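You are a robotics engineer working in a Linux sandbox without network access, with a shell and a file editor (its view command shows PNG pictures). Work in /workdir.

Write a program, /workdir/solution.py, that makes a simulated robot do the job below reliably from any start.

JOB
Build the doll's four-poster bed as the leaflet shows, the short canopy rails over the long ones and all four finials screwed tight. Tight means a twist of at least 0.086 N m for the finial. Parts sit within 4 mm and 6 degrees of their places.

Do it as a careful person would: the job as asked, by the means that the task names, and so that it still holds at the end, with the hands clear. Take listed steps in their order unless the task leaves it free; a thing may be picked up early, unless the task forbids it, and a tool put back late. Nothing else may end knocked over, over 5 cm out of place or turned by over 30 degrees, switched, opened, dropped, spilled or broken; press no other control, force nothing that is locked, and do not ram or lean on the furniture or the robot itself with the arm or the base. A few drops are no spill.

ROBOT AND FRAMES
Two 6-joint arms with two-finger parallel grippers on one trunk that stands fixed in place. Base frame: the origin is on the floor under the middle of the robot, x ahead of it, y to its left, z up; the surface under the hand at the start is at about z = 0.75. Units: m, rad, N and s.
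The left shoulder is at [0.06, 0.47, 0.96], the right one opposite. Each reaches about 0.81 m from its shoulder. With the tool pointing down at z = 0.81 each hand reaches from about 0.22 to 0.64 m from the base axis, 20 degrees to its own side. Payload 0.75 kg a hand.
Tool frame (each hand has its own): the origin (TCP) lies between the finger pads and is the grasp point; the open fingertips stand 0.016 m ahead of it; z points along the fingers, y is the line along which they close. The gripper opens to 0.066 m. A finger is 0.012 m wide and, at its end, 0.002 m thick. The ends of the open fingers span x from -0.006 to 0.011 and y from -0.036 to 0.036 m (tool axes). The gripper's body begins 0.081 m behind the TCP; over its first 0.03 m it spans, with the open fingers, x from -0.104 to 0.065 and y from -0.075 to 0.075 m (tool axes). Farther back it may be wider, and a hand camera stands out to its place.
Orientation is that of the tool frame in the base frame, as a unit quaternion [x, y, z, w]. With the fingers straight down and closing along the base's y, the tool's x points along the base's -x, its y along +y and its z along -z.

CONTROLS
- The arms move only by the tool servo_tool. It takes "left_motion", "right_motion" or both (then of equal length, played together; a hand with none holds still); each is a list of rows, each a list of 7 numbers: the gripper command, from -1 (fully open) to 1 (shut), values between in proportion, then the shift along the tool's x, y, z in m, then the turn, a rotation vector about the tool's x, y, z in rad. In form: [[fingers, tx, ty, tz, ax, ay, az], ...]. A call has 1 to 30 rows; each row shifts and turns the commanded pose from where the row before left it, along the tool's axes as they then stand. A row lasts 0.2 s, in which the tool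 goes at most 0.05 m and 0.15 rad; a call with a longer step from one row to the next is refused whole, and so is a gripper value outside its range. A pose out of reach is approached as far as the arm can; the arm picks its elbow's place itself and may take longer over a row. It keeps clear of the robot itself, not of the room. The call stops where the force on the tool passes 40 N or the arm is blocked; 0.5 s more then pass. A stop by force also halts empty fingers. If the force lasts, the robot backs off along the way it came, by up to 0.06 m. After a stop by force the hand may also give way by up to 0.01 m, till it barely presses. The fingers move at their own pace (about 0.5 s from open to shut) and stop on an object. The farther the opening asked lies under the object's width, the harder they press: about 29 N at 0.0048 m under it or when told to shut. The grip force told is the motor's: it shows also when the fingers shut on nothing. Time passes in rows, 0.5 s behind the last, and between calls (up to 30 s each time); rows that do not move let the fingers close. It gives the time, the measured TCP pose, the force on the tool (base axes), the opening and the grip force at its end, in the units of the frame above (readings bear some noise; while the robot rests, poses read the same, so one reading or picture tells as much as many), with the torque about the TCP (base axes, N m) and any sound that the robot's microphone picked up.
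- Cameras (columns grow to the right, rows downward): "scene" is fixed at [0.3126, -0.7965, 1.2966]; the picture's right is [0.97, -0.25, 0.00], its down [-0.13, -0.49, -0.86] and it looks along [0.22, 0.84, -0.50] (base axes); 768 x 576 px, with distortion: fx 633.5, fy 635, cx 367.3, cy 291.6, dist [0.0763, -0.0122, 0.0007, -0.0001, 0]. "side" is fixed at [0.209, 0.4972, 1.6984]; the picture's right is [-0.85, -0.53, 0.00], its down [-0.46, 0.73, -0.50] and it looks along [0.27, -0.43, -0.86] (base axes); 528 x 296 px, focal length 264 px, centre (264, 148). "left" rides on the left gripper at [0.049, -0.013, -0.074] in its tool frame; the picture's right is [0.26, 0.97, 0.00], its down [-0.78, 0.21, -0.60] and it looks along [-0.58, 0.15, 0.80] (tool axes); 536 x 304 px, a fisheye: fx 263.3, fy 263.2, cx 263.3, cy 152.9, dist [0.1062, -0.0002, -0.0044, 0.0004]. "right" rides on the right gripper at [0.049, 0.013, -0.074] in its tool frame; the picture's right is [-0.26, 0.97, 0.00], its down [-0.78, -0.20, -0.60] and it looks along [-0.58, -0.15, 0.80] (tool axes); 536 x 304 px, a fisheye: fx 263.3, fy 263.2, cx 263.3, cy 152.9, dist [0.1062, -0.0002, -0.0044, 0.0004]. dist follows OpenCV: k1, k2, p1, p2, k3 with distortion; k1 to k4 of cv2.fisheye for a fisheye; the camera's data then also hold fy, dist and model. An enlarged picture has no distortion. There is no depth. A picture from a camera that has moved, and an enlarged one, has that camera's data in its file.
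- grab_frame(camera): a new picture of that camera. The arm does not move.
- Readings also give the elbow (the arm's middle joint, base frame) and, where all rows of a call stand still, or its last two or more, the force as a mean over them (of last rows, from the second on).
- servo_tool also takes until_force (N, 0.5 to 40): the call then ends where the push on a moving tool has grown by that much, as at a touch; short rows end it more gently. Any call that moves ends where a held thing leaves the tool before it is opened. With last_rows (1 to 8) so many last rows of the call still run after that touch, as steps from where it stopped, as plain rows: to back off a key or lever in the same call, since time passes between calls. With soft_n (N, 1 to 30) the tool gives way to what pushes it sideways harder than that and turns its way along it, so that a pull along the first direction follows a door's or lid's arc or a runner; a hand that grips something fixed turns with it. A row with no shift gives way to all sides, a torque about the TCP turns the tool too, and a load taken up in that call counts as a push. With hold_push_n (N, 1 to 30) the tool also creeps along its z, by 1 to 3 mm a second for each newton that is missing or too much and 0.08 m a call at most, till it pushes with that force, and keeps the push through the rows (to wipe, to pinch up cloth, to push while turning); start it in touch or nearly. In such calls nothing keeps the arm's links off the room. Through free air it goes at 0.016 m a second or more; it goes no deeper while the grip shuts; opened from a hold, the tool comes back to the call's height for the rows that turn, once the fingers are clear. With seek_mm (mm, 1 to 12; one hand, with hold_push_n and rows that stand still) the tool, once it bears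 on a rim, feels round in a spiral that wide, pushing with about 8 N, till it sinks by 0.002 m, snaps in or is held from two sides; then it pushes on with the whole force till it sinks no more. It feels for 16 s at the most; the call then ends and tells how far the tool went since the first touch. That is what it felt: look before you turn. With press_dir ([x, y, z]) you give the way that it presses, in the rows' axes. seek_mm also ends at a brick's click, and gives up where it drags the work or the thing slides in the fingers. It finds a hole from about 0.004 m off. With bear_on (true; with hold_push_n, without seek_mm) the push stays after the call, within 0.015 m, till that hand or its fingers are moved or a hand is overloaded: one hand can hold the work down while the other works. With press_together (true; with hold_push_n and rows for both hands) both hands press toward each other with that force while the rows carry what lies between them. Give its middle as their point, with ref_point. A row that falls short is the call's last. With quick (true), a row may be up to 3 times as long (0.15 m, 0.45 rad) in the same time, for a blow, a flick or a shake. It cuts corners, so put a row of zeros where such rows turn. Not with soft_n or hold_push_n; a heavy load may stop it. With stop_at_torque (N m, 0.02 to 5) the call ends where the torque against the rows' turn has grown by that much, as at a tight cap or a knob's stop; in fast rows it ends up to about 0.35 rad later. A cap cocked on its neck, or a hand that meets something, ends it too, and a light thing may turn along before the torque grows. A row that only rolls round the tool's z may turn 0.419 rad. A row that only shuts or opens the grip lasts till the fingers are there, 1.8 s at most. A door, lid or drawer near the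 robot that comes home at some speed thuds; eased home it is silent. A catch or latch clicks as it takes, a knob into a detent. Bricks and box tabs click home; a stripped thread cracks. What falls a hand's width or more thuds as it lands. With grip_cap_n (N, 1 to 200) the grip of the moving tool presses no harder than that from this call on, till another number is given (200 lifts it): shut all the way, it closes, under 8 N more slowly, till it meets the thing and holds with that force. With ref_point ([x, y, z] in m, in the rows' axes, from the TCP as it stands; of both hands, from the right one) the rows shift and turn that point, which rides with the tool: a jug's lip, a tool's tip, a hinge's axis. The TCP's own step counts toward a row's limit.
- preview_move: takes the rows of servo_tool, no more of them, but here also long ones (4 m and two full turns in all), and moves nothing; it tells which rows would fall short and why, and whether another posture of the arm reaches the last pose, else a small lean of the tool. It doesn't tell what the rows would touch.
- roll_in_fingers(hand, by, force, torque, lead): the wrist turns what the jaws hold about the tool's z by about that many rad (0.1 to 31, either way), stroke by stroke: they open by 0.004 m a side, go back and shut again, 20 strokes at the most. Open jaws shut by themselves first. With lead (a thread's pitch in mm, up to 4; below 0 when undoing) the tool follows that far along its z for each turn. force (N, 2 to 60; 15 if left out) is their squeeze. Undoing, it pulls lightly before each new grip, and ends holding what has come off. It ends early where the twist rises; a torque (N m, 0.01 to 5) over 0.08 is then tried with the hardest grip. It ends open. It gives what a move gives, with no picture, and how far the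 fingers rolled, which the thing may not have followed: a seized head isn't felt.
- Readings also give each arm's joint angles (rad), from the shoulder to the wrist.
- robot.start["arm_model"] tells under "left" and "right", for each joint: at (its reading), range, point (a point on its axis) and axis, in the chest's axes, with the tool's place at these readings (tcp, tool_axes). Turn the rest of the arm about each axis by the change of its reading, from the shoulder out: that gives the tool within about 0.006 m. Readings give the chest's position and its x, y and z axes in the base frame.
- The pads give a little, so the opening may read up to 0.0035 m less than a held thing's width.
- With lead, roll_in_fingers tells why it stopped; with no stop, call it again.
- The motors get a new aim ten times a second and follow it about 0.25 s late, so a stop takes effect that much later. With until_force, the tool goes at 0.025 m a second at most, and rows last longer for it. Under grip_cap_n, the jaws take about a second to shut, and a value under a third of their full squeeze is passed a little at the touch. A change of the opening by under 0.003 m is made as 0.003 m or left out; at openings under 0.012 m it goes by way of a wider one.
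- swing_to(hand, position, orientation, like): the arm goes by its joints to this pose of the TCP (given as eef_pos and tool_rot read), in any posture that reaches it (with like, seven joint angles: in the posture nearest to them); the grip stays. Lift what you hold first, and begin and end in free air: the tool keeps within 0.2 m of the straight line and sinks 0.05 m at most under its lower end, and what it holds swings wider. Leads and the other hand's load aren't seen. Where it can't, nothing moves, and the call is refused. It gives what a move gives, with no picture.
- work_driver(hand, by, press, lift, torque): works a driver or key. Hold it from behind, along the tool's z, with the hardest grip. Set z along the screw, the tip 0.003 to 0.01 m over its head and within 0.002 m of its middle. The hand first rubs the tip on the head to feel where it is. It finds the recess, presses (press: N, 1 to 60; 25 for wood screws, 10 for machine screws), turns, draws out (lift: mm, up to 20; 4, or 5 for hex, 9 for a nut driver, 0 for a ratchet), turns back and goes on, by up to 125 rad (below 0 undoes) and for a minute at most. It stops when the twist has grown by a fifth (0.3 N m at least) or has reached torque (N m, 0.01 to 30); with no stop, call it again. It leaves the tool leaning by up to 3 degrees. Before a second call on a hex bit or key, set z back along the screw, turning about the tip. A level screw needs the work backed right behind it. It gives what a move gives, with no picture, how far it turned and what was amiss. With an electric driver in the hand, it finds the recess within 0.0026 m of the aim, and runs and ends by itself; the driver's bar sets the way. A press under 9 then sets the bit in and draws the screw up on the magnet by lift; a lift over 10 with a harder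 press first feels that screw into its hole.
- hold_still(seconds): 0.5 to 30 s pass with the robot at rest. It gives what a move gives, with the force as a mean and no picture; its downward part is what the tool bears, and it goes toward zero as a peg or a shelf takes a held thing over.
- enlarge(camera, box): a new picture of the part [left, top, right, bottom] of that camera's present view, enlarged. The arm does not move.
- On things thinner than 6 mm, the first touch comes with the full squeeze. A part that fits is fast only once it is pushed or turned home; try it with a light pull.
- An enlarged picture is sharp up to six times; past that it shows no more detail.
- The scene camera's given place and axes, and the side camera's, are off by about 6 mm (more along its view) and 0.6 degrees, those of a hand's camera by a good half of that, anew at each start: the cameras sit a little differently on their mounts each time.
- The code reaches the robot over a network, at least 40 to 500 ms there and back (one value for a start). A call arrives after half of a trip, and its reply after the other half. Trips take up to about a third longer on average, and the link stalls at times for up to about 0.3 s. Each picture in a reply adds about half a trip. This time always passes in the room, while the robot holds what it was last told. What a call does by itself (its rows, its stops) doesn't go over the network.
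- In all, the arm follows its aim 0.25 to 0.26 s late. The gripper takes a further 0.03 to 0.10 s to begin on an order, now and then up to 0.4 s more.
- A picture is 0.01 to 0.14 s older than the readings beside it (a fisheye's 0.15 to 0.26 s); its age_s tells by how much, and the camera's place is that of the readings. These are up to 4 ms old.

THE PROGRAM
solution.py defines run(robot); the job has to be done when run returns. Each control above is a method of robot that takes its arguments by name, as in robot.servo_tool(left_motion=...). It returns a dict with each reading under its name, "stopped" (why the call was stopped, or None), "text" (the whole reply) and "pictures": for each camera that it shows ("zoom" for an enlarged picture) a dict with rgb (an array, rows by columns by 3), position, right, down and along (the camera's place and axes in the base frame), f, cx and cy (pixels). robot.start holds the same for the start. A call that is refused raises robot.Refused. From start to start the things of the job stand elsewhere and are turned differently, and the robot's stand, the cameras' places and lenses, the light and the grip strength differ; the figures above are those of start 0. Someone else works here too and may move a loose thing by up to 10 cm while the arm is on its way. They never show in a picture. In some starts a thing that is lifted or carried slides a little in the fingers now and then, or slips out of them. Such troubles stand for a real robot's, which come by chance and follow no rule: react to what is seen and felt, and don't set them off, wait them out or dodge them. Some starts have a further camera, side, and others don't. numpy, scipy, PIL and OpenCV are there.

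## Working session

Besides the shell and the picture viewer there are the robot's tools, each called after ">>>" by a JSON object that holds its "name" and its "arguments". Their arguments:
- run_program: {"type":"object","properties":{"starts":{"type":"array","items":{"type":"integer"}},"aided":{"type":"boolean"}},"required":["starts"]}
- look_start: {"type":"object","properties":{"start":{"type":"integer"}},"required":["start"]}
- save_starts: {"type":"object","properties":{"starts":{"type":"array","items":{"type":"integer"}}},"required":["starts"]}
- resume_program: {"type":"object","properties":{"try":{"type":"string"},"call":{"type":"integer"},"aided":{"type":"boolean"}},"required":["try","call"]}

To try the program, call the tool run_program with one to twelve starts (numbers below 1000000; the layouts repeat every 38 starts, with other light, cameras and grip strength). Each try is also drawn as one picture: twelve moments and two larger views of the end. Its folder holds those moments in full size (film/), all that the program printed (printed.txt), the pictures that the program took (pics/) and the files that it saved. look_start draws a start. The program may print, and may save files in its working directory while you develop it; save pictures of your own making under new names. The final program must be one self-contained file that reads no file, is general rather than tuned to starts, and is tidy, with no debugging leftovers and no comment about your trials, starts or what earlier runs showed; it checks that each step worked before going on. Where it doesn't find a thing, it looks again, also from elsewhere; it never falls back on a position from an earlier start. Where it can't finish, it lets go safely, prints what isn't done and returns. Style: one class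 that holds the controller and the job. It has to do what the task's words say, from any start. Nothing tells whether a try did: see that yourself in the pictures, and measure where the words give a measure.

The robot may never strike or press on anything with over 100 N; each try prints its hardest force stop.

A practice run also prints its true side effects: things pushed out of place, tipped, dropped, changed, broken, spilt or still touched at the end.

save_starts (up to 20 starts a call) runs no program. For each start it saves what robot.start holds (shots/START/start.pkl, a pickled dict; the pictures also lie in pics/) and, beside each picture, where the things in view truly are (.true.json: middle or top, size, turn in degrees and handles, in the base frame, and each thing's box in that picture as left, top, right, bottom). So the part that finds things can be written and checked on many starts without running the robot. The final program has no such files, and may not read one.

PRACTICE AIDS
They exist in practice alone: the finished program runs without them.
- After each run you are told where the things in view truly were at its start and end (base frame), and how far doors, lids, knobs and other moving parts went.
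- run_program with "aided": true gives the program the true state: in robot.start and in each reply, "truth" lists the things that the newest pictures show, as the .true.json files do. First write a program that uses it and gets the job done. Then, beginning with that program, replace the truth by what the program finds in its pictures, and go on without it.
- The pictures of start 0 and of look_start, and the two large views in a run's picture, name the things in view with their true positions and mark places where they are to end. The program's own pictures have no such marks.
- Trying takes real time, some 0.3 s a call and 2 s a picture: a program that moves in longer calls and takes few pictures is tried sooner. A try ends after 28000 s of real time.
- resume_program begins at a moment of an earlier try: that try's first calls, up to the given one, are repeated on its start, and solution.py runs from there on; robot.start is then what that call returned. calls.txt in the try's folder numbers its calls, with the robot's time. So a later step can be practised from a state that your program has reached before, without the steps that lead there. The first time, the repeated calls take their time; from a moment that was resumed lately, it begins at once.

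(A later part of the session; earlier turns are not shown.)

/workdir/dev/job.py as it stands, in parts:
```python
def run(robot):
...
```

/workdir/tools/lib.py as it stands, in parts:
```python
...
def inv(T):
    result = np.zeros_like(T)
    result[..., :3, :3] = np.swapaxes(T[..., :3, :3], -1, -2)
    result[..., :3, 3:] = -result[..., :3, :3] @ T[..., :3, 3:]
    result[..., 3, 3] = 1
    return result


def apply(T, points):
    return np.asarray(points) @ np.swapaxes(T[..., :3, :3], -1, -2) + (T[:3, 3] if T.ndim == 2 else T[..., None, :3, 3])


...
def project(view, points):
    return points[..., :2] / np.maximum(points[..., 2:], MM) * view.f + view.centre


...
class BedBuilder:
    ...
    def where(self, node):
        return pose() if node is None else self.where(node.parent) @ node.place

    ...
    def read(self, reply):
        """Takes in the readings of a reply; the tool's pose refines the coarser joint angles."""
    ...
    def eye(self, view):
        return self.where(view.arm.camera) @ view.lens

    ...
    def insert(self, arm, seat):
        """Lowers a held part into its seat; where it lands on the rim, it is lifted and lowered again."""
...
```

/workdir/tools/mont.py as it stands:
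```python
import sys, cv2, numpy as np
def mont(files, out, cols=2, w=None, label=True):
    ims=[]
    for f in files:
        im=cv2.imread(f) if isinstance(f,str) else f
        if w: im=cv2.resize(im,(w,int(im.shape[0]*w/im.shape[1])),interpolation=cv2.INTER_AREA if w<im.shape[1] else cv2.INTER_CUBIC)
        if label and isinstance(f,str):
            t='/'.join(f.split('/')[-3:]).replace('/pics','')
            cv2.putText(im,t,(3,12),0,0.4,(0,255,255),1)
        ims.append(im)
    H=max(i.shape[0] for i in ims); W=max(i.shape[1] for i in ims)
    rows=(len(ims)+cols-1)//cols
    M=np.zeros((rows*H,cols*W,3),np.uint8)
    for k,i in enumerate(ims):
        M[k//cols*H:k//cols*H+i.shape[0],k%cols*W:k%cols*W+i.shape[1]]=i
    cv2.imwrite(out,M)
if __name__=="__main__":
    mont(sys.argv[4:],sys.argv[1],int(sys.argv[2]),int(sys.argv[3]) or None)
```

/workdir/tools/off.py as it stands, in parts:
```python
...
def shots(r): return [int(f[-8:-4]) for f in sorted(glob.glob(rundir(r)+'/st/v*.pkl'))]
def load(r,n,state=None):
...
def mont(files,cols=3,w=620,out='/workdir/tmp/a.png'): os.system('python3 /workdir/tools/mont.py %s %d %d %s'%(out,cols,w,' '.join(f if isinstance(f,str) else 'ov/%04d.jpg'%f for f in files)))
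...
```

>>> {"name": "run_program", "arguments": {"starts": [0,1,2,5,9,14], "aided": true}}

```text
start 0: the program ran to its end; ended at 1123 s after 654 calls; force stops 0; side effects: none; picture: runs/012_start0/film.png
truly, at the start (base frame, m): doll bed frame middle [0.512, 0.051, 0.78], turned -94.0 degrees; bed slat middle [0.326, 0.361, 0.771], turned -94.0 degrees; bed slat middle [0.384, 0.357, 0.771], turned -94.0 degrees; bed slat middle [0.442, 0.353, 0.771], turned -94.0 degrees; bed slat middle [0.5, 0.349, 0.771], turned -94.0 degrees; doll bed headboard middle [0.45, -0.21, 0.811], turned -90.0 degrees; doll bed footboard middle [0.45, -0.3, 0.793], turned -90.0 degrees; bedpost middle [0.585, -0.171, 0.853], turned -90.0 degrees; bedpost middle [0.585, -0.227, 0.853], turned -90.0 degrees; bedpost middle [0.585, -0.283, 0.853], turned -90.0 degrees; bedpost middle [0.585, -0.339, 0.853], turned -90.0 degrees; long canopy rail middle [0.305, 0.044, 0.77], turned -94.0 degrees; short canopy rail middle [0.556, 0.345, 0.77], turned -94.0 degrees; long canopy rail middle [0.356, 0.04, 0.77], turned -94.0 degrees; short canopy rail middle [0.61, 0.341, 0.77], turned -94.0 degrees; finial middle [0.335, -0.171, 0.771], turned -90.0 degrees
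truly, at the end (base frame, m): doll bed frame middle [0.517, 0.049, 0.78], turned -94.0 degrees; bed slat middle [0.515, 0.02, 0.805], turned 176.0 degrees; bed slat middle [0.524, 0.135, 0.805], turned -4.0 degrees; bed slat middle [0.519, 0.078, 0.805], turned -4.0 degrees; bed slat middle [0.511, -0.038, 0.805], turned -4.0 degrees; doll bed headboard middle [0.528, 0.183, 0.845], turned 86.0 degrees; doll bed footboard middle [0.507, -0.086, 0.827], turned -94.0 degrees; bedpost middle [0.428, -0.079, 0.888], turned -3.0 degrees; bedpost middle [0.587, -0.091, 0.888], turned -94.0 degrees; bedpost middle [0.448, 0.189, 0.888], turned -94.0 degrees; bedpost middle [0.607, 0.177, 0.888], turned -4.0 degrees; long canopy rail middle [0.438, 0.055, 0.962], turned -94.0 degrees; short canopy rail middle [0.527, 0.183, 0.97], turned -4.0 degrees; long canopy rail middle [0.598, 0.043, 0.962], turned -94.0 degrees; short canopy rail middle [0.508, -0.084, 0.97], turned 176.0 degrees; finial middle [0.335, -0.171, 0.771], turned -90.0 degrees

start 1: the program ran to its end; ended at 618 s after 356 calls; force stops 0; side effects: dollbed post1 is still touched; picture: runs/012_start1/film.png
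truly, at the start (base frame, m): doll bed frame middle [0.523, -0.042, 0.78], turned -94.0 degrees; bed slat middle [0.328, 0.24, 0.771], turned -88.0 degrees; bed slat middle [0.386, 0.242, 0.771], turned -88.0 degrees; bed slat middle [0.444, 0.245, 0.771], turned -88.0 degrees; bed slat middle [0.502, 0.247, 0.771], turned -88.0 degrees; doll bed headboard middle [0.45, -0.31, 0.811], turned -90.0 degrees; doll bed footboard middle [0.45, -0.4, 0.793], turned -90.0 degrees; bedpost middle [0.585, -0.271, 0.853], turned -90.0 degrees; bedpost middle [0.585, -0.327, 0.853], turned -90.0 degrees; bedpost middle [0.585, -0.383, 0.853], turned -90.0 degrees; bedpost middle [0.585, -0.439, 0.853], turned -90.0 degrees; long canopy rail middle [0.306, -0.05, 0.77], turned -90.0 degrees; short canopy rail middle [0.557, 0.249, 0.77], turned -88.0 degrees; long canopy rail middle [0.358, -0.05, 0.77], turned -90.0 degrees; short canopy rail middle [0.611, 0.252, 0.77], turned -88.0 degrees; finial middle [0.407, -0.194, 0.76], turned -104.0 degrees
truly, at the end (base frame, m): doll bed frame middle [0.526, -0.044, 0.78], turned -94.0 degrees; bed slat middle [0.528, -0.015, 0.805], turned 176.0 degrees; bed slat middle [0.533, 0.043, 0.805], turned -4.0 degrees; bed slat middle [0.52, -0.13, 0.805], turned 176.0 degrees; bed slat middle [0.524, -0.072, 0.805], turned 176.0 degrees; doll bed headboard middle [0.536, 0.091, 0.845], turned 86.0 degrees; doll bed footboard middle [0.516, -0.178, 0.827], turned -94.0 degrees; bedpost middle [0.585, -0.271, 0.853], turned -90.0 degrees; bedpost middle [0.585, -0.326, 0.893], turned -90.0 degrees; bedpost middle [0.456, 0.097, 0.887], turned -95.0 degrees; bedpost middle [0.616, 0.085, 0.887], turned -5.0 degrees; long canopy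 rail middle [0.306, -0.05, 0.77], turned -90.0 degrees; short canopy rail middle [0.557, 0.249, 0.77], turned -88.0 degrees; long canopy rail middle [0.358, -0.05, 0.77], turned -90.0 degrees; short canopy rail middle [0.611, 0.252, 0.77], turned -88.0 degrees; finial middle [0.407, -0.194, 0.76], turned -104.0 degrees
Traceback (most recent call last):
  File "solution.py", line 1591, in run
    d.install(*STEPS[k])
    ~~~~~~~~~^^^^^^^^^^^
  File "solution.py", line 1576, in install
    super().install(sort, seat)
    ~~~~~~~~~~~~~~~^^^^^^^^^^^^
  File "solution.py", line 1477, in install
    arm, seat = self.fetch(parts, seat @ sort.alike)
                ~~~~~~~~~~^^^^^^^^^^^^^^^^^^^^^^^^^^
  File "solution.py", line 1374, in fetch
    raise RuntimeError(f'no grip brings the {parts[0].kind.name} to its place')
RuntimeError: no grip brings the post to its place

start 2: the program ran to its end; ended at 1282 s after 611 calls; force stops 0; side effects: none; picture: runs/012_start2/film.png
truly, at the start (base frame, m): doll bed frame middle [0.519, -0.052, 0.78], turned -85.0 degrees; bed slat middle [0.321, 0.245, 0.771], turned -90.0 degrees; bed slat middle [0.379, 0.245, 0.771], turned -90.0 degrees; bed slat middle [0.437, 0.245, 0.771], turned -90.0 degrees; bed slat middle [0.495, 0.245, 0.771], turned -90.0 degrees; doll bed headboard middle [0.45, -0.31, 0.811], turned -90.0 degrees; doll bed footboard middle [0.45, -0.4, 0.793], turned -90.0 degrees; bedpost middle [0.585, -0.271, 0.853], turned -90.0 degrees; bedpost middle [0.585, -0.327, 0.853], turned -90.0 degrees; bedpost middle [0.585, -0.383, 0.853], turned -90.0 degrees; bedpost middle [0.585, -0.439, 0.853], turned -90.0 degrees; long canopy rail middle [0.32, -0.047, 0.77], turned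 -93.0 degrees; short canopy rail middle [0.551, 0.245, 0.77], turned -90.0 degrees; long canopy rail middle [0.372, -0.05, 0.77], turned -93.0 degrees; short canopy rail middle [0.605, 0.245, 0.77], turned -90.0 degrees; finial middle [0.291, -0.241, 0.76], turned -108.0 degrees
truly, at the end (base frame, m): doll bed frame middle [0.521, -0.051, 0.78], turned -85.0 degrees; bed slat middle [0.514, 0.036, 0.805], turned -175.0 degrees; bed slat middle [0.519, -0.022, 0.805], turned 5.0 degrees; bed slat middle [0.529, -0.137, 0.805], turned -175.0 degrees; bed slat middle [0.524, -0.079, 0.805], turned -175.0 degrees; doll bed headboard middle [0.51, 0.084, 0.845], turned 95.0 degrees; doll bed footboard middle [0.533, -0.185, 0.827], turned -85.0 degrees; bedpost middle [0.453, -0.192, 0.887], turned 5.0 degrees; bedpost middle [0.613, -0.179, 0.887], turned -175.0 degrees; bedpost middle [0.43, 0.077, 0.888], turned -175.0 degrees; bedpost middle [0.59, 0.09, 0.887], turned 5.0 degrees; long canopy rail middle [0.602, -0.045, 0.962], turned -85.0 degrees; short canopy rail middle [0.533, -0.185, 0.97], turned -175.0 degrees; long canopy rail middle [0.443, -0.057, 0.962], turned -85.0 degrees; short canopy rail middle [0.511, 0.084, 0.97], turned 5.0 degrees; finial middle [0.289, -0.241, 0.76], turned -159.0 degrees

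start 5: the program ran to its end; ended at 445 s after 222 calls; force stops 0; side effects: dollbed headboard is still touched; picture: runs/012_start5/film.png
truly, at the start (base frame, m): doll bed frame middle [0.516, 0.106, 0.78], turned -84.0 degrees; bed slat middle [0.325, 0.406, 0.771], turned -93.0 degrees; bed slat middle [0.383, 0.403, 0.771], turned -93.0 degrees; bed slat middle [0.441, 0.4, 0.771], turned -93.0 degrees; bed slat middle [0.499, 0.397, 0.771], turned -93.0 degrees; doll bed headboard middle [0.45, -0.16, 0.811], turned -90.0 degrees; doll bed footboard middle [0.45, -0.25, 0.793], turned -90.0 degrees; bedpost middle [0.585, -0.121, 0.853], turned -90.0 degrees; bedpost middle [0.585, -0.177, 0.853], turned -90.0 degrees; bedpost middle [0.585, -0.233, 0.853], turned -90.0 degrees; bedpost middle [0.585, -0.289, 0.853], turned -90.0 degrees; long canopy rail middle [0.314, 0.094, 0.77], turned -89.0 degrees; short canopy rail middle [0.555, 0.394, 0.77], turned -93.0 degrees; long canopy rail middle [0.366, 0.094, 0.77], turned -89.0 degrees; short canopy rail middle [0.609, 0.391, 0.77], turned -93.0 degrees; finial middle [0.335, -0.121, 0.771], turned -90.0 degrees
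truly, at the end (base frame, m): doll bed frame middle [0.517, 0.105, 0.78], turned -83.0 degrees; bed slat middle [0.52, 0.076, 0.805], turned -174.0 degrees; bed slat middle [0.514, 0.134, 0.805], turned 7.0 degrees; bed slat middle [0.507, 0.191, 0.805], turned 7.0 degrees; bed slat middle [0.528, 0.018, 0.805], turned 7.0 degrees; doll bed headboard middle [0.493, 0.035, 1.053], turned 35.0 degrees; doll bed footboard middle [0.45, -0.25, 0.793], turned -90.0 degrees; bedpost middle [0.585, -0.121, 0.853], turned -90.0 degrees; bedpost middle [0.585, -0.177, 0.853], turned -90.0 degrees; bedpost middle [0.585, -0.233, 0.853], turned -90.0 degrees; bedpost middle [0.585, -0.289, 0.853], turned -90.0 degrees; long canopy rail middle [0.314, 0.094, 0.77], turned -89.0 degrees; short canopy rail middle [0.555, 0.394, 0.77], turned -93.0 degrees; long canopy rail middle [0.366, 0.094, 0.77], turned -89.0 degrees; short canopy rail middle [0.609, 0.391, 0.77], turned -93.0 degrees; finial middle [0.335, -0.121, 0.771], turned -90.0 degrees
Traceback (most recent call last):
  File "solution.py", line 1591, in run
    d.install(*STEPS[k])
    ~~~~~~~~~^^^^^^^^^^^
  File "solution.py", line 1576, in install
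    super().install(sort, seat)
    ~~~~~~~~~~~~~~~^^^^^^^^^^^^
  File "solution.py", line 1477, in install
    arm, seat = self.fetch(parts, seat @ sort.alike)
                ~~~~~~~~~~^^^^^^^^^^^^^^^^^^^^^^^^^^
  File "solution.py", line 1371, in fetch
    self.hand_over(arm, plan.taker, part, plan.taken, plan.place)
    ~~~~~~~~~~~~~~^^^^^^^^^^^^^^^^^^^^^^^^^^^^^^^^^^^^^^^^^^^^^^^
  File "solution.py", line 1568, in hand_over
    def hand_over(self, g, t, part, n, place): self.say('over', t.name, desc(part.kind, n), place[:3, 3] * 1e3); super().hand_over(g, t, part, n, place)
                                                                                                                 ~~~~~~~~~~~~~~~~~^^^^^^^^^^^^^^^^^^^^^^
  File "solution.py", line 1341, in hand_over
    self.travel(taker, start, WIDEST if self.clearance(taker, start, WIDEST) > 0.008 else width + 2 * PLAY)
    ~~~~~~~~~~~^^^^^^^^^^^^^^^^^^^^^^^^^^^^^^^^^^^^^^^^^^^^^^^^^^^^^^^^^^^^^^^^^^^^^^^^^^^^^^^^^^^^^^^^^^^^
  File "solution.py", line 1061, in travel
    self.follow(arm, stops, grip)
    ~~~~~~~~~~~^^^^^^^^^^^^^^^^^^
  File "solution.py", line 1067, in follow
    self.drive(arm, path[rows[1:]], grip)
    ~~~~~~~~~~^^^^^^^^^^^^^^^^^^^^^^^^^^^
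  File "solution.py", line 995, in drive
    reply = self.command(arm, aims + aims[-1:] * rest, grip, **options)
  File "solution.py", line 983, in command
    raise RuntimeError(f'the {arm.name} arm fell short: {reply["stopped"] or "out of reach"}')
RuntimeError: the left arm fell short: out of reach

start 9: the program ran to its end; ended at 994 s after 512 calls; force stops 0; side effects: none; picture: runs/012_start9/film.png
truly, at the start (base frame, m): doll bed frame middle [0.476, 0.005, 0.78], turned 81.0 degrees; bed slat middle [0.271, 0.295, 0.771], turned -90.0 degrees; bed slat middle [0.329, 0.295, 0.771], turned -90.0 degrees; bed slat middle [0.387, 0.295, 0.771], turned -90.0 degrees; bed slat middle [0.445, 0.295, 0.771], turned -90.0 degrees; doll bed headboard middle [0.406, -0.261, 0.811], turned -88.0 degrees; doll bed footboard middle [0.409, -0.351, 0.793], turned -88.0 degrees; bedpost middle [0.539, -0.218, 0.853], turned -88.0 degrees; bedpost middle [0.541, -0.274, 0.853], turned -88.0 degrees; bedpost middle [0.543, -0.33, 0.853], turned -88.0 degrees; bedpost middle [0.545, -0.386, 0.853], turned -88.0 degrees; long canopy rail middle [0.267, 0.0, 0.77], turned -90.0 degrees; short canopy rail middle [0.501, 0.295, 0.77], turned -90.0 degrees; long canopy rail middle [0.319, 0.0, 0.77], turned -90.0 degrees; short canopy rail middle [0.555, 0.295, 0.77], turned -90.0 degrees; finial middle [0.311, -0.17, 0.76], turned 83.0 degrees
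truly, at the end (base frame, m): doll bed frame middle [0.477, 0.005, 0.78], turned 81.0 degrees; bed slat middle [0.473, -0.024, 0.805], turned 171.0 degrees; bed slat middle [0.491, 0.091, 0.805], turned -9.0 degrees; bed slat middle [0.481, 0.033, 0.805], turned -9.0 degrees; bed slat middle [0.464, -0.082, 0.805], turned -9.0 degrees; doll bed headboard middle [0.497, 0.138, 0.845], turned 81.0 degrees; doll bed footboard middle [0.456, -0.128, 0.827], turned -99.0 degrees; bedpost middle [0.536, -0.141, 0.888], turned -9.0 degrees; bedpost middle [0.378, -0.116, 0.888], turned -99.0 degrees; bedpost middle [0.419, 0.15, 0.887], turned -99.0 degrees; bedpost middle [0.577, 0.126, 0.887], turned -8.0 degrees; long canopy rail middle [0.556, -0.007, 0.962], turned -99.0 degrees; short canopy rail middle [0.457, -0.129, 0.97], turned 171.0 degrees; long canopy rail middle [0.398, 0.017, 0.962], turned -99.0 degrees; short canopy rail middle [0.497, 0.137, 0.97], turned -9.0 degrees; finial middle [0.311, -0.17, 0.76], turned 83.0 degrees

start 14: the program ran to its end; ended at 1012 s after 616 calls; force stops 0; side effects: none; picture: runs/012_start14/film.png
truly, at the start (base frame, m): doll bed frame middle [0.524, 0.095, 0.78], turned -90.0 degrees; bed slat middle [0.317, 0.415, 0.771], turned -93.0 degrees; bed slat middle [0.375, 0.412, 0.771], turned -93.0 degrees; bed slat middle [0.433, 0.41, 0.771], turned -93.0 degrees; bed slat middle [0.491, 0.407, 0.771], turned -93.0 degrees; doll bed headboard middle [0.45, -0.16, 0.811], turned -90.0 degrees; doll bed footboard middle [0.45, -0.25, 0.793], turned -90.0 degrees; bedpost middle [0.585, -0.121, 0.853], turned -90.0 degrees; bedpost middle [0.585, -0.177, 0.853], turned -90.0 degrees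; bedpost middle [0.585, -0.233, 0.853], turned -90.0 degrees; bedpost middle [0.585, -0.289, 0.853], turned -90.0 degrees; long canopy rail middle [0.317, 0.1, 0.77], turned -90.0 degrees; short canopy rail middle [0.547, 0.404, 0.77], turned -93.0 degrees; long canopy rail middle [0.369, 0.1, 0.77], turned -90.0 degrees; short canopy rail middle [0.601, 0.402, 0.77], turned -93.0 degrees; finial middle [0.27, -0.097, 0.76], turned -53.0 degrees
truly, at the end (base frame, m): doll bed frame middle [0.525, 0.094, 0.78], turned -90.0 degrees; bed slat middle [0.526, 0.007, 0.805], turned -179.0 degrees; bed slat middle [0.526, 0.065, 0.805], turned -179.0 degrees; bed slat middle [0.525, 0.181, 0.805], turned 1.0 degrees; bed slat middle [0.525, 0.123, 0.805], turned 0.0 degrees; doll bed headboard middle [0.524, 0.229, 0.845], turned 90.0 degrees; doll bed footboard middle [0.526, -0.041, 0.827], turned -90.0 degrees; bedpost middle [0.606, -0.04, 0.888], turned 0.0 degrees; bedpost middle [0.604, 0.23, 0.888], turned 92.0 degrees; bedpost middle [0.446, -0.041, 0.887], turned -90.0 degrees; bedpost middle [0.444, 0.229, 0.887], turned 0.0 degrees; long canopy rail middle [0.605, 0.095, 0.962], turned -90.0 degrees; short canopy rail middle [0.525, 0.229, 0.97], turned 0.0 degrees; long canopy rail middle [0.445, 0.095, 0.962], turned -89.0 degrees; short canopy rail middle [0.526, -0.04, 0.97], turned -179.0 degrees; finial middle [0.27, -0.097, 0.76], turned -53.0 degrees
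```

```bash
cd /workdir && cat > tools/summ.py <<'EOF'
import sys,glob,re
for r in sys.argv[1:]:
  for d in sorted(glob.glob('/workdir/runs/%03d_start*'%int(r)),key=lambda s:int(s.split('start')[1])):
    t=open(d+'/log.txt').read(); out=[]
    for s in t.split('=== STEP')[1:]:
        out.append('%s:%d%s%s'%(s.split()[0],len(re.findall(r'lower \d',s)),'+%d'%(len(re.findall(r'lower -',s))-1) if len(re.findall(r'lower -',s))>1 else '','L'*min(3,s.count('LOST'))+'o'*s.count(' over ')+'M'*s.count('MISHAP')))
    print(d.split('/')[-1],*out)
EOF
python3 tools/summ.py 12; grep -h TEXT runs/012*/log.txt | cut -c1-330 | head; grep -H LOST runs/012*/log.txt | cut -c9-170 | head -40; grep -h "STEP 13" runs/012*/log.txt
```

```text
012_start0 0:1 1:1 2:1 3:1 4:2+1o 5:5 6:2o 7:3 8:3 9:7 10:3+3 11:1 12:1 13:2o
012_start1 0:1 1:1 2:1o 3:1o 4:1o 5:1 6:4o 7:1 8:0
012_start2 0:4 1:1 2:1o 3:1o 4:1o 5:4 6:3o 7:1 8:1 9:2 10:2+3 11:1 12:1 13:2o
012_start5 0:2 1:2 2:1 3:3 4:0o
012_start9 0:1 1:1 2:1 3:1 4:2o 5:2 6:2o 7:1 8:2 9:2 10:1+1 11:1 12:1 13:1o
012_start14 0:2 1:1 2:3 3:3 4:2o 5:2 6:5o 7:2o 8:1 9:1 10:2L 11:2+3 12:1 13:1+1Lo
#222 TEXT left hand out of reach, approached as far as the arm can: row 6 (row 6: the arm is stretched; short by 0.006 m and 0.017 rad)
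_start14/log.txt:#445    LOST frame 9 q0.46 l445:28/0.46 h3 [0. 0. 0. 0. 0. 0.] 0.46 0.59 0.63
_start14/log.txt:#587    LOST post 24 q0.42 r587:24/0.42 h5 [ 0. -0.  0.  0.  0.  0.] 0.42 0.42 0.42 0.51 0.50
#602 === STEP 13 short rail cpu 87 06:46:14
#564 === STEP 13 short rail cpu 60 06:43:59
#553 === STEP 13 short rail cpu 69 06:46:54
#470 === STEP 13 short rail cpu 49 06:43:18
```

View /workdir/runs/012_start0/film.png

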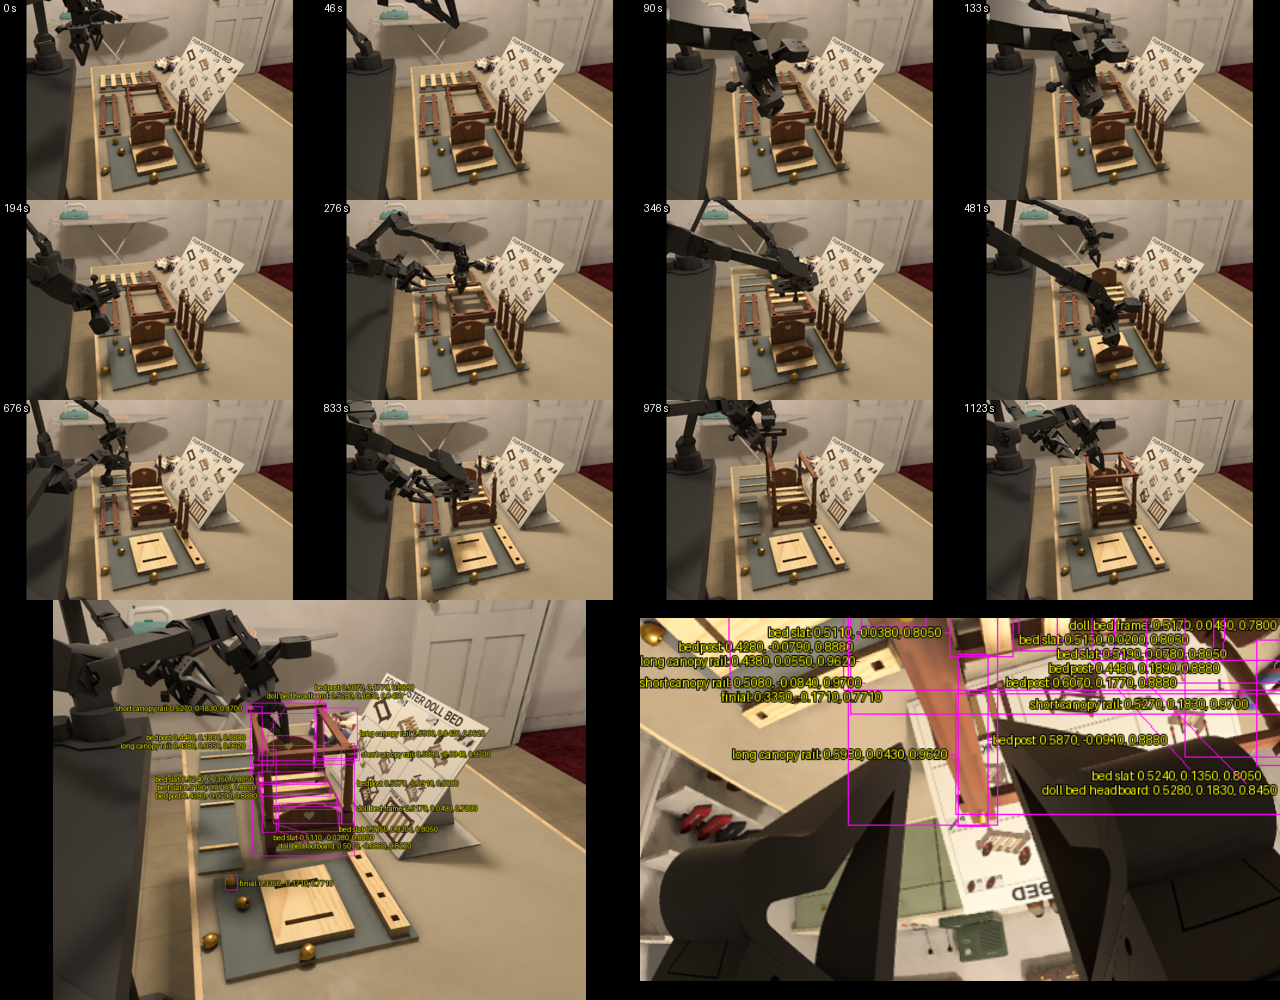

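```bash
cd /workdir && cat > tools/step.sh <<'EOF'
#!/bin/sh
# step.sh run.start step [pattern]
r=$(printf '/workdir/runs/%03d_start%s' ${1%.*} ${1#*.})
awk -v k=$2 '/=== STEP/{p=($4==k)} p' $r/log.txt | grep -E "${3:-lower|pick|over|DONE|STEP|MISHAP}" | sed 's/  */ /g; s/\[ /[/g' | cut -c1-200
EOF
chmod +x tools/step.sh; tools/step.sh 12.0 9; tools/step.sh 12.0 10; tools/step.sh 12.2 10; tools/step.sh 12.14 11; tools/step.sh 12.0 5; tools/step.sh 12.14 6; grep -h DONE runs/012_start{0,14}/log.txt | sed 's/  */ /g'
```

```text
#415 === STEP 9 post cpu 48 06:40:33
#415 pick right 24 (0,0,72 t35 w19)
#430 lower 12 [0. 1.3 22.5] -> [-1.8 2.1 17.4] sd [1.1 2.3 1.9] aside [0.]
#434 lower 12 [0.8 1.2 23.7] -> [-1.2 0.7 17.1] sd [1.1 2.5 2.4] aside [0.6 -0.7 -0. ]
#438 lower 12 [-0.2 -0.7 24. ] -> [-1.5 -0.9 17.6] sd [1.2 2.7 2.8] aside [0.9 -0.8 -0. ]
#442 lower 12 [-2.1 1.6 26.1] -> [-1.1 0.7 17.1] sd [1.1 2.8 3.1] aside [1.3 -0.4 -0. ]
#446 lower 12 [-0.3 -0.9 22.3] -> [-1.2 0.6 17.1] sd [1.1 3.1 3.3] aside [1.4 -0.5 -0. ]
#453 lower 12 [0.6 1.8 21.5] -> [1. 2.3 17.3] sd [2.1 1.4 2.4] aside [1.5 -0.6 -0. ]
#457 lower 12 [-1.2 1.6 25.5] -> [0. -0.7 13.6] sd [2.3 1.5 2.5] aside [0.9 -1.3 -0. ]
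#459 lower -3 [0. -0.7 13.6] -> [-0.4 -0.2 0.4] sd [2.4 1.8 2.7] aside [0.]
#464 DONE [-0.2 -0. 0.1 0.3 3.3 5.5]
#464 === STEP 10 long rail cpu 52 06:41:52
#464 pick right 13 (115,0,13 t50 w18)
#490 lower 19 [0.1 1. 27. -0.5 0.8 27.1] -> [-0.3 -0.5 18. -0.1 -0.4 18.1] sd [2.7 3.6 9.9] aside [0.]
#493 lower -3 [-0.3 -0.5 18. -0.1 -0.4 18.1] -> [-0.4 -1. 2.1 -0.9 -0.1 0.6] sd [1.7 3.2 10.7] aside [0.]
#496 lower -6 [-0.4 -1. 2.1 -0.9 -0.1 0.6] -> [-0.6 -0.4 1.6 -1.2 -0. 0.3] sd [1.7 3.4 11.2] aside [0.]
#499 lower -10 [-0.6 -0.4 1.6 -1.2 -0. 0.3] -> [-0.5 -0.8 4.6 -0.9 -0.1 -0.1] sd [2. 7.3 14.2] aside [0.]
#514 lower 19 [1.4 -0.2 26.2 1. 0.2 27.9] -> [1.5 0.6 24.8 1.5 0.5 24.2] sd [2.9 6.9 6.8] aside [0.1 0.2 -0. 0. 0.2 -0. ]
#524 lower 19 [0.5 -0.6 25.4 0.5 0.3 27. ] -> [-0.4 0.5 19.7 -0.4 -0.5 19.2] sd [3.1 2.1 2.2] aside [-0.4 -0.1 -0. -0.5 -0. -0. ]
#527 lower -3 [-0.4 0.5 19.7 -0.4 -0.5 19.2] -> [-1.1 1.8 0.3 1. 1.1 0. ] sd [6.8 3.1 5.4] aside [0.]
#534 DONE [0.1 0.4 0.2 6.7 0.3 -5.4]
#428 === STEP 10 long rail cpu 40 06:42:12
#428 pick left 12 (-115,0,13 t50 w18)
#457 lower 19 [1. 0.4 30.3 -0.8 0. 31. ] -> [-0.2 -0.2 20.2 -0.5 1.1 22.4] sd [2.8 5.1 10.5] aside [0.]
#460 lower -3 [-0.2 -0.2 20.2 -0.5 1.1 22.4] -> [1.9 0.3 0.2 0.6 0.9 2.7] sd [2.4 32.8 25.7] aside [0.]
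#463 lower -6 [1.9 0.3 0.2 0.6 0.9 2.7] -> [5.5 0.2 0.3 0.7 0.9 3. ] sd [2.6 30.8 25. ] aside [0.]
#466 lower -10 [5.5 0.2 0.3 0.7 0.9 3. ] -> [5.1 0.1 0.4 0.7 0.8 2.6] sd [2.5 31.3 25.7] aside [0.]
#476 lower 19 [-0.4 -0.5 29.6 -1.1 -0.5 29.2] -> [0.4 0.4 20. 0.2 0.6 21. ] sd [4.6 2.1 2. ] aside [0.1 0.1 -0. 0.2 -0.4 -0. ]
#479 lower -3 [0.4 0.4 20. 0.2 0.6 21. ] -> [0.7 -0.5 0.3 1.2 1.7 0.7] sd [16. 6.2 6.5] aside [0.]
#486 DONE [0.9 0.4 0.4 9.4 -0.6 1.8]
#480 === STEP 11 long rail cpu 49 06:41:30
#480 pick left 13 (-35,0,11 t0 w18)
#500 lower 19 [-0.2 -0.5 29.1 -0.3 -0. 29.6] -> [-0.6 -1.2 21. -0.7 0.6 20.3] sd [11.2 5.8 13.5] aside [0.]
#503 lower -3 [-0.6 -1.2 21. -0.7 0.6 20.3] -> [-1.7 0.3 1.3 -1.3 -1.1 2.5] sd [11.3 12.6 14.4] aside [0.]
#506 lower -6 [-1.7 0.3 1.3 -1.3 -1.1 2.5] -> [-2.2 0.4 1.2 -1.1 -0.9 2.6] sd [12.7 16.2 14.9] aside [0.]
#509 lower -10 [-2.2 0.4 1.2 -1.1 -0.9 2.6] -> [-2.4 0.3 1.9 -0.3 1.5 3.3] sd [15.1 18.8 17.6] aside [0.]
#524 lower 19 [0.2 0.2 29.7 0.6 0.6 28.8] -> [0.1 0.6 20.1 0.3 -0.1 19.1] sd [4.7 4.6 6.5] aside [0.2 0.4 -0. 0.3 -0.2 -0. ]
#527 lower -3 [0.1 0.6 20.1 0.3 -0.1 19.1] -> [-1.4 0.1 0.2 -1.1 0.3 0.3] sd [4.6 4.3 7. ] aside [0.]
#533 DONE [-0.8 -0.1 0.2 4.7 0.6 3.4]
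#243 === STEP 5 footboard cpu 25 06:34:22
#243 pick right 23 (0,0,50 t15 w8)
#263 lower 8 [0.2 0.3 17.3 0. 0.3 17.4] -> [0.5 0.4 11.6 -0.5 0.4 12.4] sd [1. 3.9 1.9] aside [0.]
#268 lower 8 [-1.5 0.4 20.7 -1.5 0.4 21.1] -> [-0.6 0.3 12.5 -0.3 0.3 12.8] sd [1. 3.4 1.7] aside [-0.2 -0.2 -0. 0.2 -0.1 -0. ]
#273 lower 8 [0.6 -1.7 16.8 0.6 -1.7 16.3] -> [-1.9 0.6 12.3 -1.7 0.6 12.8] sd [1. 3.1 1.6] aside [0.1 -0.2 -0. 0.3 -0.2 -0. ]
#278 lower 8 [-1.6 2. 20.4 -1.7 2. 21.2] -> [-1.6 0.8 12.4 -2.1 0.8 13. ] sd [1. 3. 1.5] aside [0.7 -0.4 -0. 0.8 -0.4 -0. ]
#283 lower 8 [-0.2 -0.9 18.9 -0.2 -0.9 18.8] -> [0.7 -0.6 9.1 0.6 -0.6 9. ] sd [1. 2.9 1.5] aside [1.1 -0.6 -0. 1.4 -0.6 -0. ]
#286 lower -3 [0.7 -0.6 9.1 0.6 -0.6 9. ] -> [0.7 -0.2 -0.4 0.5 -0.2 -0.2] sd [1. 2.8 1.6] aside [0.]
#293 DONE [0.6 -0.6 -0.2 -2.4 -4.3 -9.2]
#292 === STEP 6 post cpu 28 06:35:18
#292 pick right 25 (0,0,72 t50 w19)
#300 over left (0,0,158 t20 w18) [422. -89.7 871. ]
#322 lower 12 [0.9 0.2 21.4] -> [1.3 1.1 17.1] sd [1.2 2.7 2.6] aside [0.]
#326 lower 12 [1.2 -1.7 21.7] -> [2. -2. 17.2] sd [2.7 5.4 5. ] aside [-0.5 -0.4 -0. ]
#333 lower 12 [1.3 1.3 22.7] -> [0.3 4.5 16.7] sd [4.9 2. 1.4] aside [-1.1 0.4 -0. ]
#337 lower 12 [0.7 0.7 22.4] -> [-0.8 1.8 15.9] sd [6.1 2.4 1.6] aside [-1. -1.1 -0. ]
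#344 lower 12 [-0.2 0.8 21.8] -> [-0.4 -0.1 14.4] sd [1.3 2.3 2. ] aside [-0.5 -1.5 -0. ]
#346 lower -3 [-0.4 -0.1 14.4] -> [0.1 -0. -0.1] sd [2.1 2.7 2.4] aside [0.]
#351 DONE [-0.1 0.1 0. -0.2 0.8 23.8]
#94 DONE [ 0.6 -0.3 0.2 1.1 1.6 2.4]
#125 DONE [ -0.5 0.1 0.6 -6.7 -12.4 -4.3]
#153 DONE [ -0.4 -0.3 -0. -13.9 2.2 -2.1]
#183 DONE [ 0.4 0.1 -0. 6.4 -2.4 2.4]
#243 DONE [-0.2 -0.4 -0. 0.5 -1.7 0.9]
#293 DONE [ 0.6 -0.6 -0.2 -2.4 -4.3 -9.2]
#342 DONE [-0.1 -0.2 0.3 -0.8 -4.3 10.3]
#383 DONE [-0.1 0.2 -0.1 -1. -0.5 3.1]
#415 DONE [-0.5 -0.1 0.1 -5.3 1.5 3.6]
#464 DONE [-0.2 -0. 0.1 0.3 3.3 5.5]
#534 DONE [ 0.1 0.4 0.2 6.7 0.3 -5.4]
#566 DONE [-0.9 -0.6 0.3 6.4 -2.3 -0. ]
#602 DONE [-0.7 -0.6 0.2 -0.9 1.2 4.9]
#654 DONE [-0.4 -2. 0.4 10.8 -1.2 1. ]
#98 DONE [ 0.3 0. 0. -4.7 -2.5 2.6]
#129 DONE [ 0.2 -0. -0.3 -7. -4.1 -5.6]
#169 DONE [ -0.5 -0.2 -0.4 -11.5 4.2 1.2]
#206 DONE [-0.2 0. 0.1 -7.7 2.5 3.7]
#257 DONE [-0.2 -0.4 -0.2 -1. -0.4 1.9]
#292 DONE [ 0.1 -0.1 -0.4 -4.7 -2.1 -9.1]
#351 DONE [-0.1 0.1 0. -0.2 0.8 23.8]
#390 DONE [ 0.2 -0.2 -0.2 0.2 -7.2 -1.1]
#413 DONE [ 0.2 0.4 -0.1 3.6 -2.1 1.4]
#435 DONE [ -0.2 0.1 -0. -1.1 5.2 -12. ]
#480 DONE [-0.2 -0.3 0.3 15.3 -2.1 -3.5]
#533 DONE [-0.8 -0.1 0.2 4.7 0.6 3.4]
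#564 DONE [ 0.8 -0.1 -0.1 4.1 1. 1.2]
#616 DONE [-0.3 -1.3 0.4 2. -0.4 6.7]
```

```bash
cd /workdir && ls shots/3/pics; python3 tools/mont.py tmp/a.png 5 400 $(for s in $(seq 0 19); do ls shots/$s/pics/*scene.png; done)
```

```text
000_left.json
000_left.png
000_left.true.json
000_right.json
000_right.png
000_right.true.json
000_scene.json
000_scene.png
000_scene.true.json
000_side.json
000_side.png
000_side.true.json
```

View /workdir/tmp/a.png

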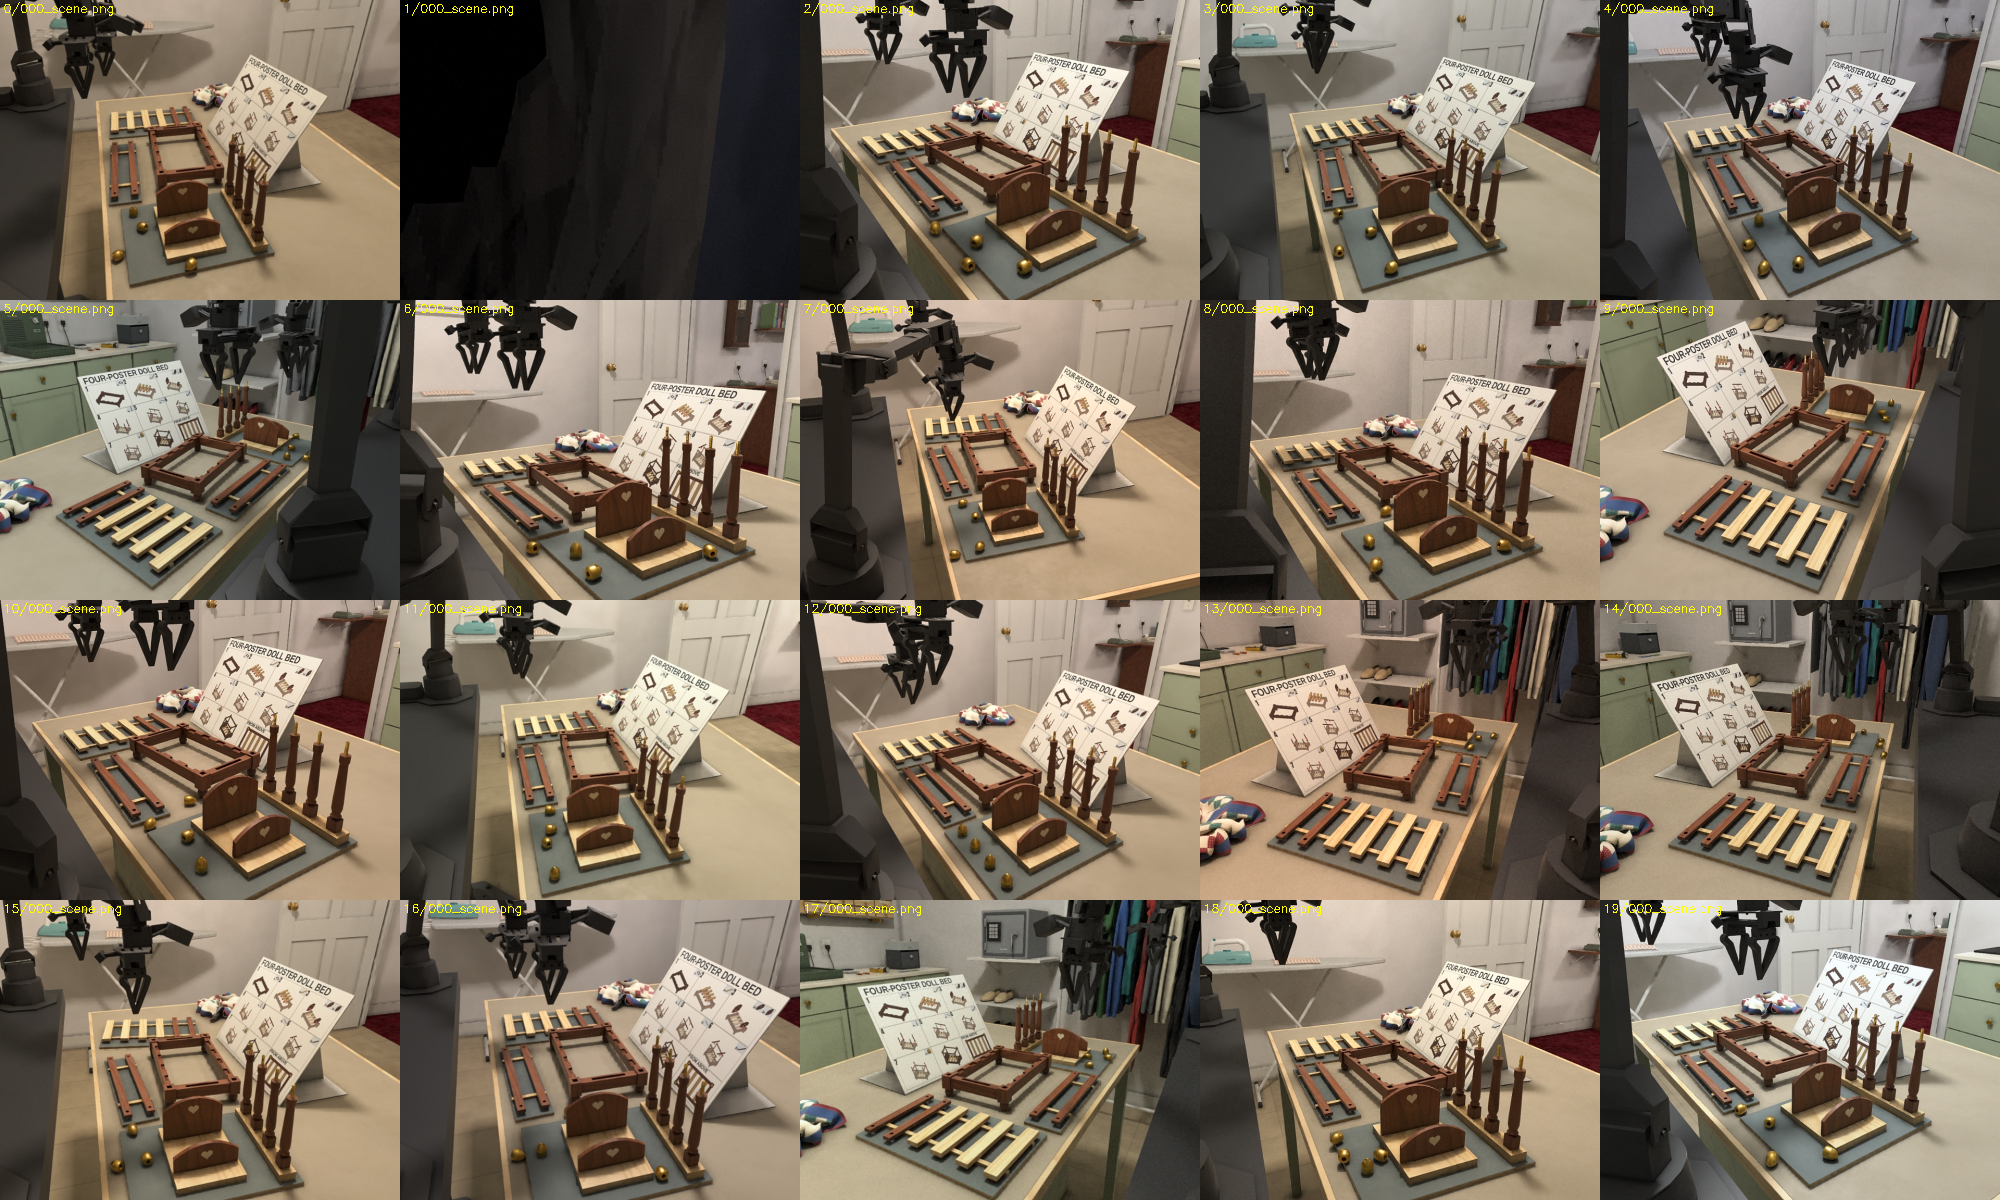

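```bash
cd /workdir && cat > tmp/t1.py <<'EOF'
import sys; sys.path.insert(0,'/workdir/tools')
from off import *
files=[]
for s in (0,1,2,5,9,14):
    r='12.%d'%s; ns=[]
    for n in shots(r):
        if n>66: break
        d,v=load(r,n,'step00')
        c=apply(d.where(d.trays[2]),[0,-.1,0]); p=project(v,apply(inv(d.eye(v)),c))
        if v.arm.name=='right' and ((p>60)&(p<v.size-60)).all(): ns.append((n,d,v))
    for n,d,v in ns[:2]:
        tone=cv2.GaussianBlur(v.tones[...,1],(0,0),1.2); t=tone-np.median(tone)
        img=np.clip(v.image[...,::-1],0,255).astype(np.uint8).copy()
        for th,col in ((0.2,(0,0,255)),(0.3,(0,255,0))):
            cv2.drawContours(img,cv2.findContours((t>th).astype(np.uint8),cv2.RETR_LIST,cv2.CHAIN_APPROX_NONE)[0],-1,col,1)
        f='/workdir/tmp/off/b%d_%d.png'%(s,n); cv2.imwrite(f,img); files.append(f)
mont(files,4,500)
EOF
python3 tmp/t1.py
```

```text
(no output)
```

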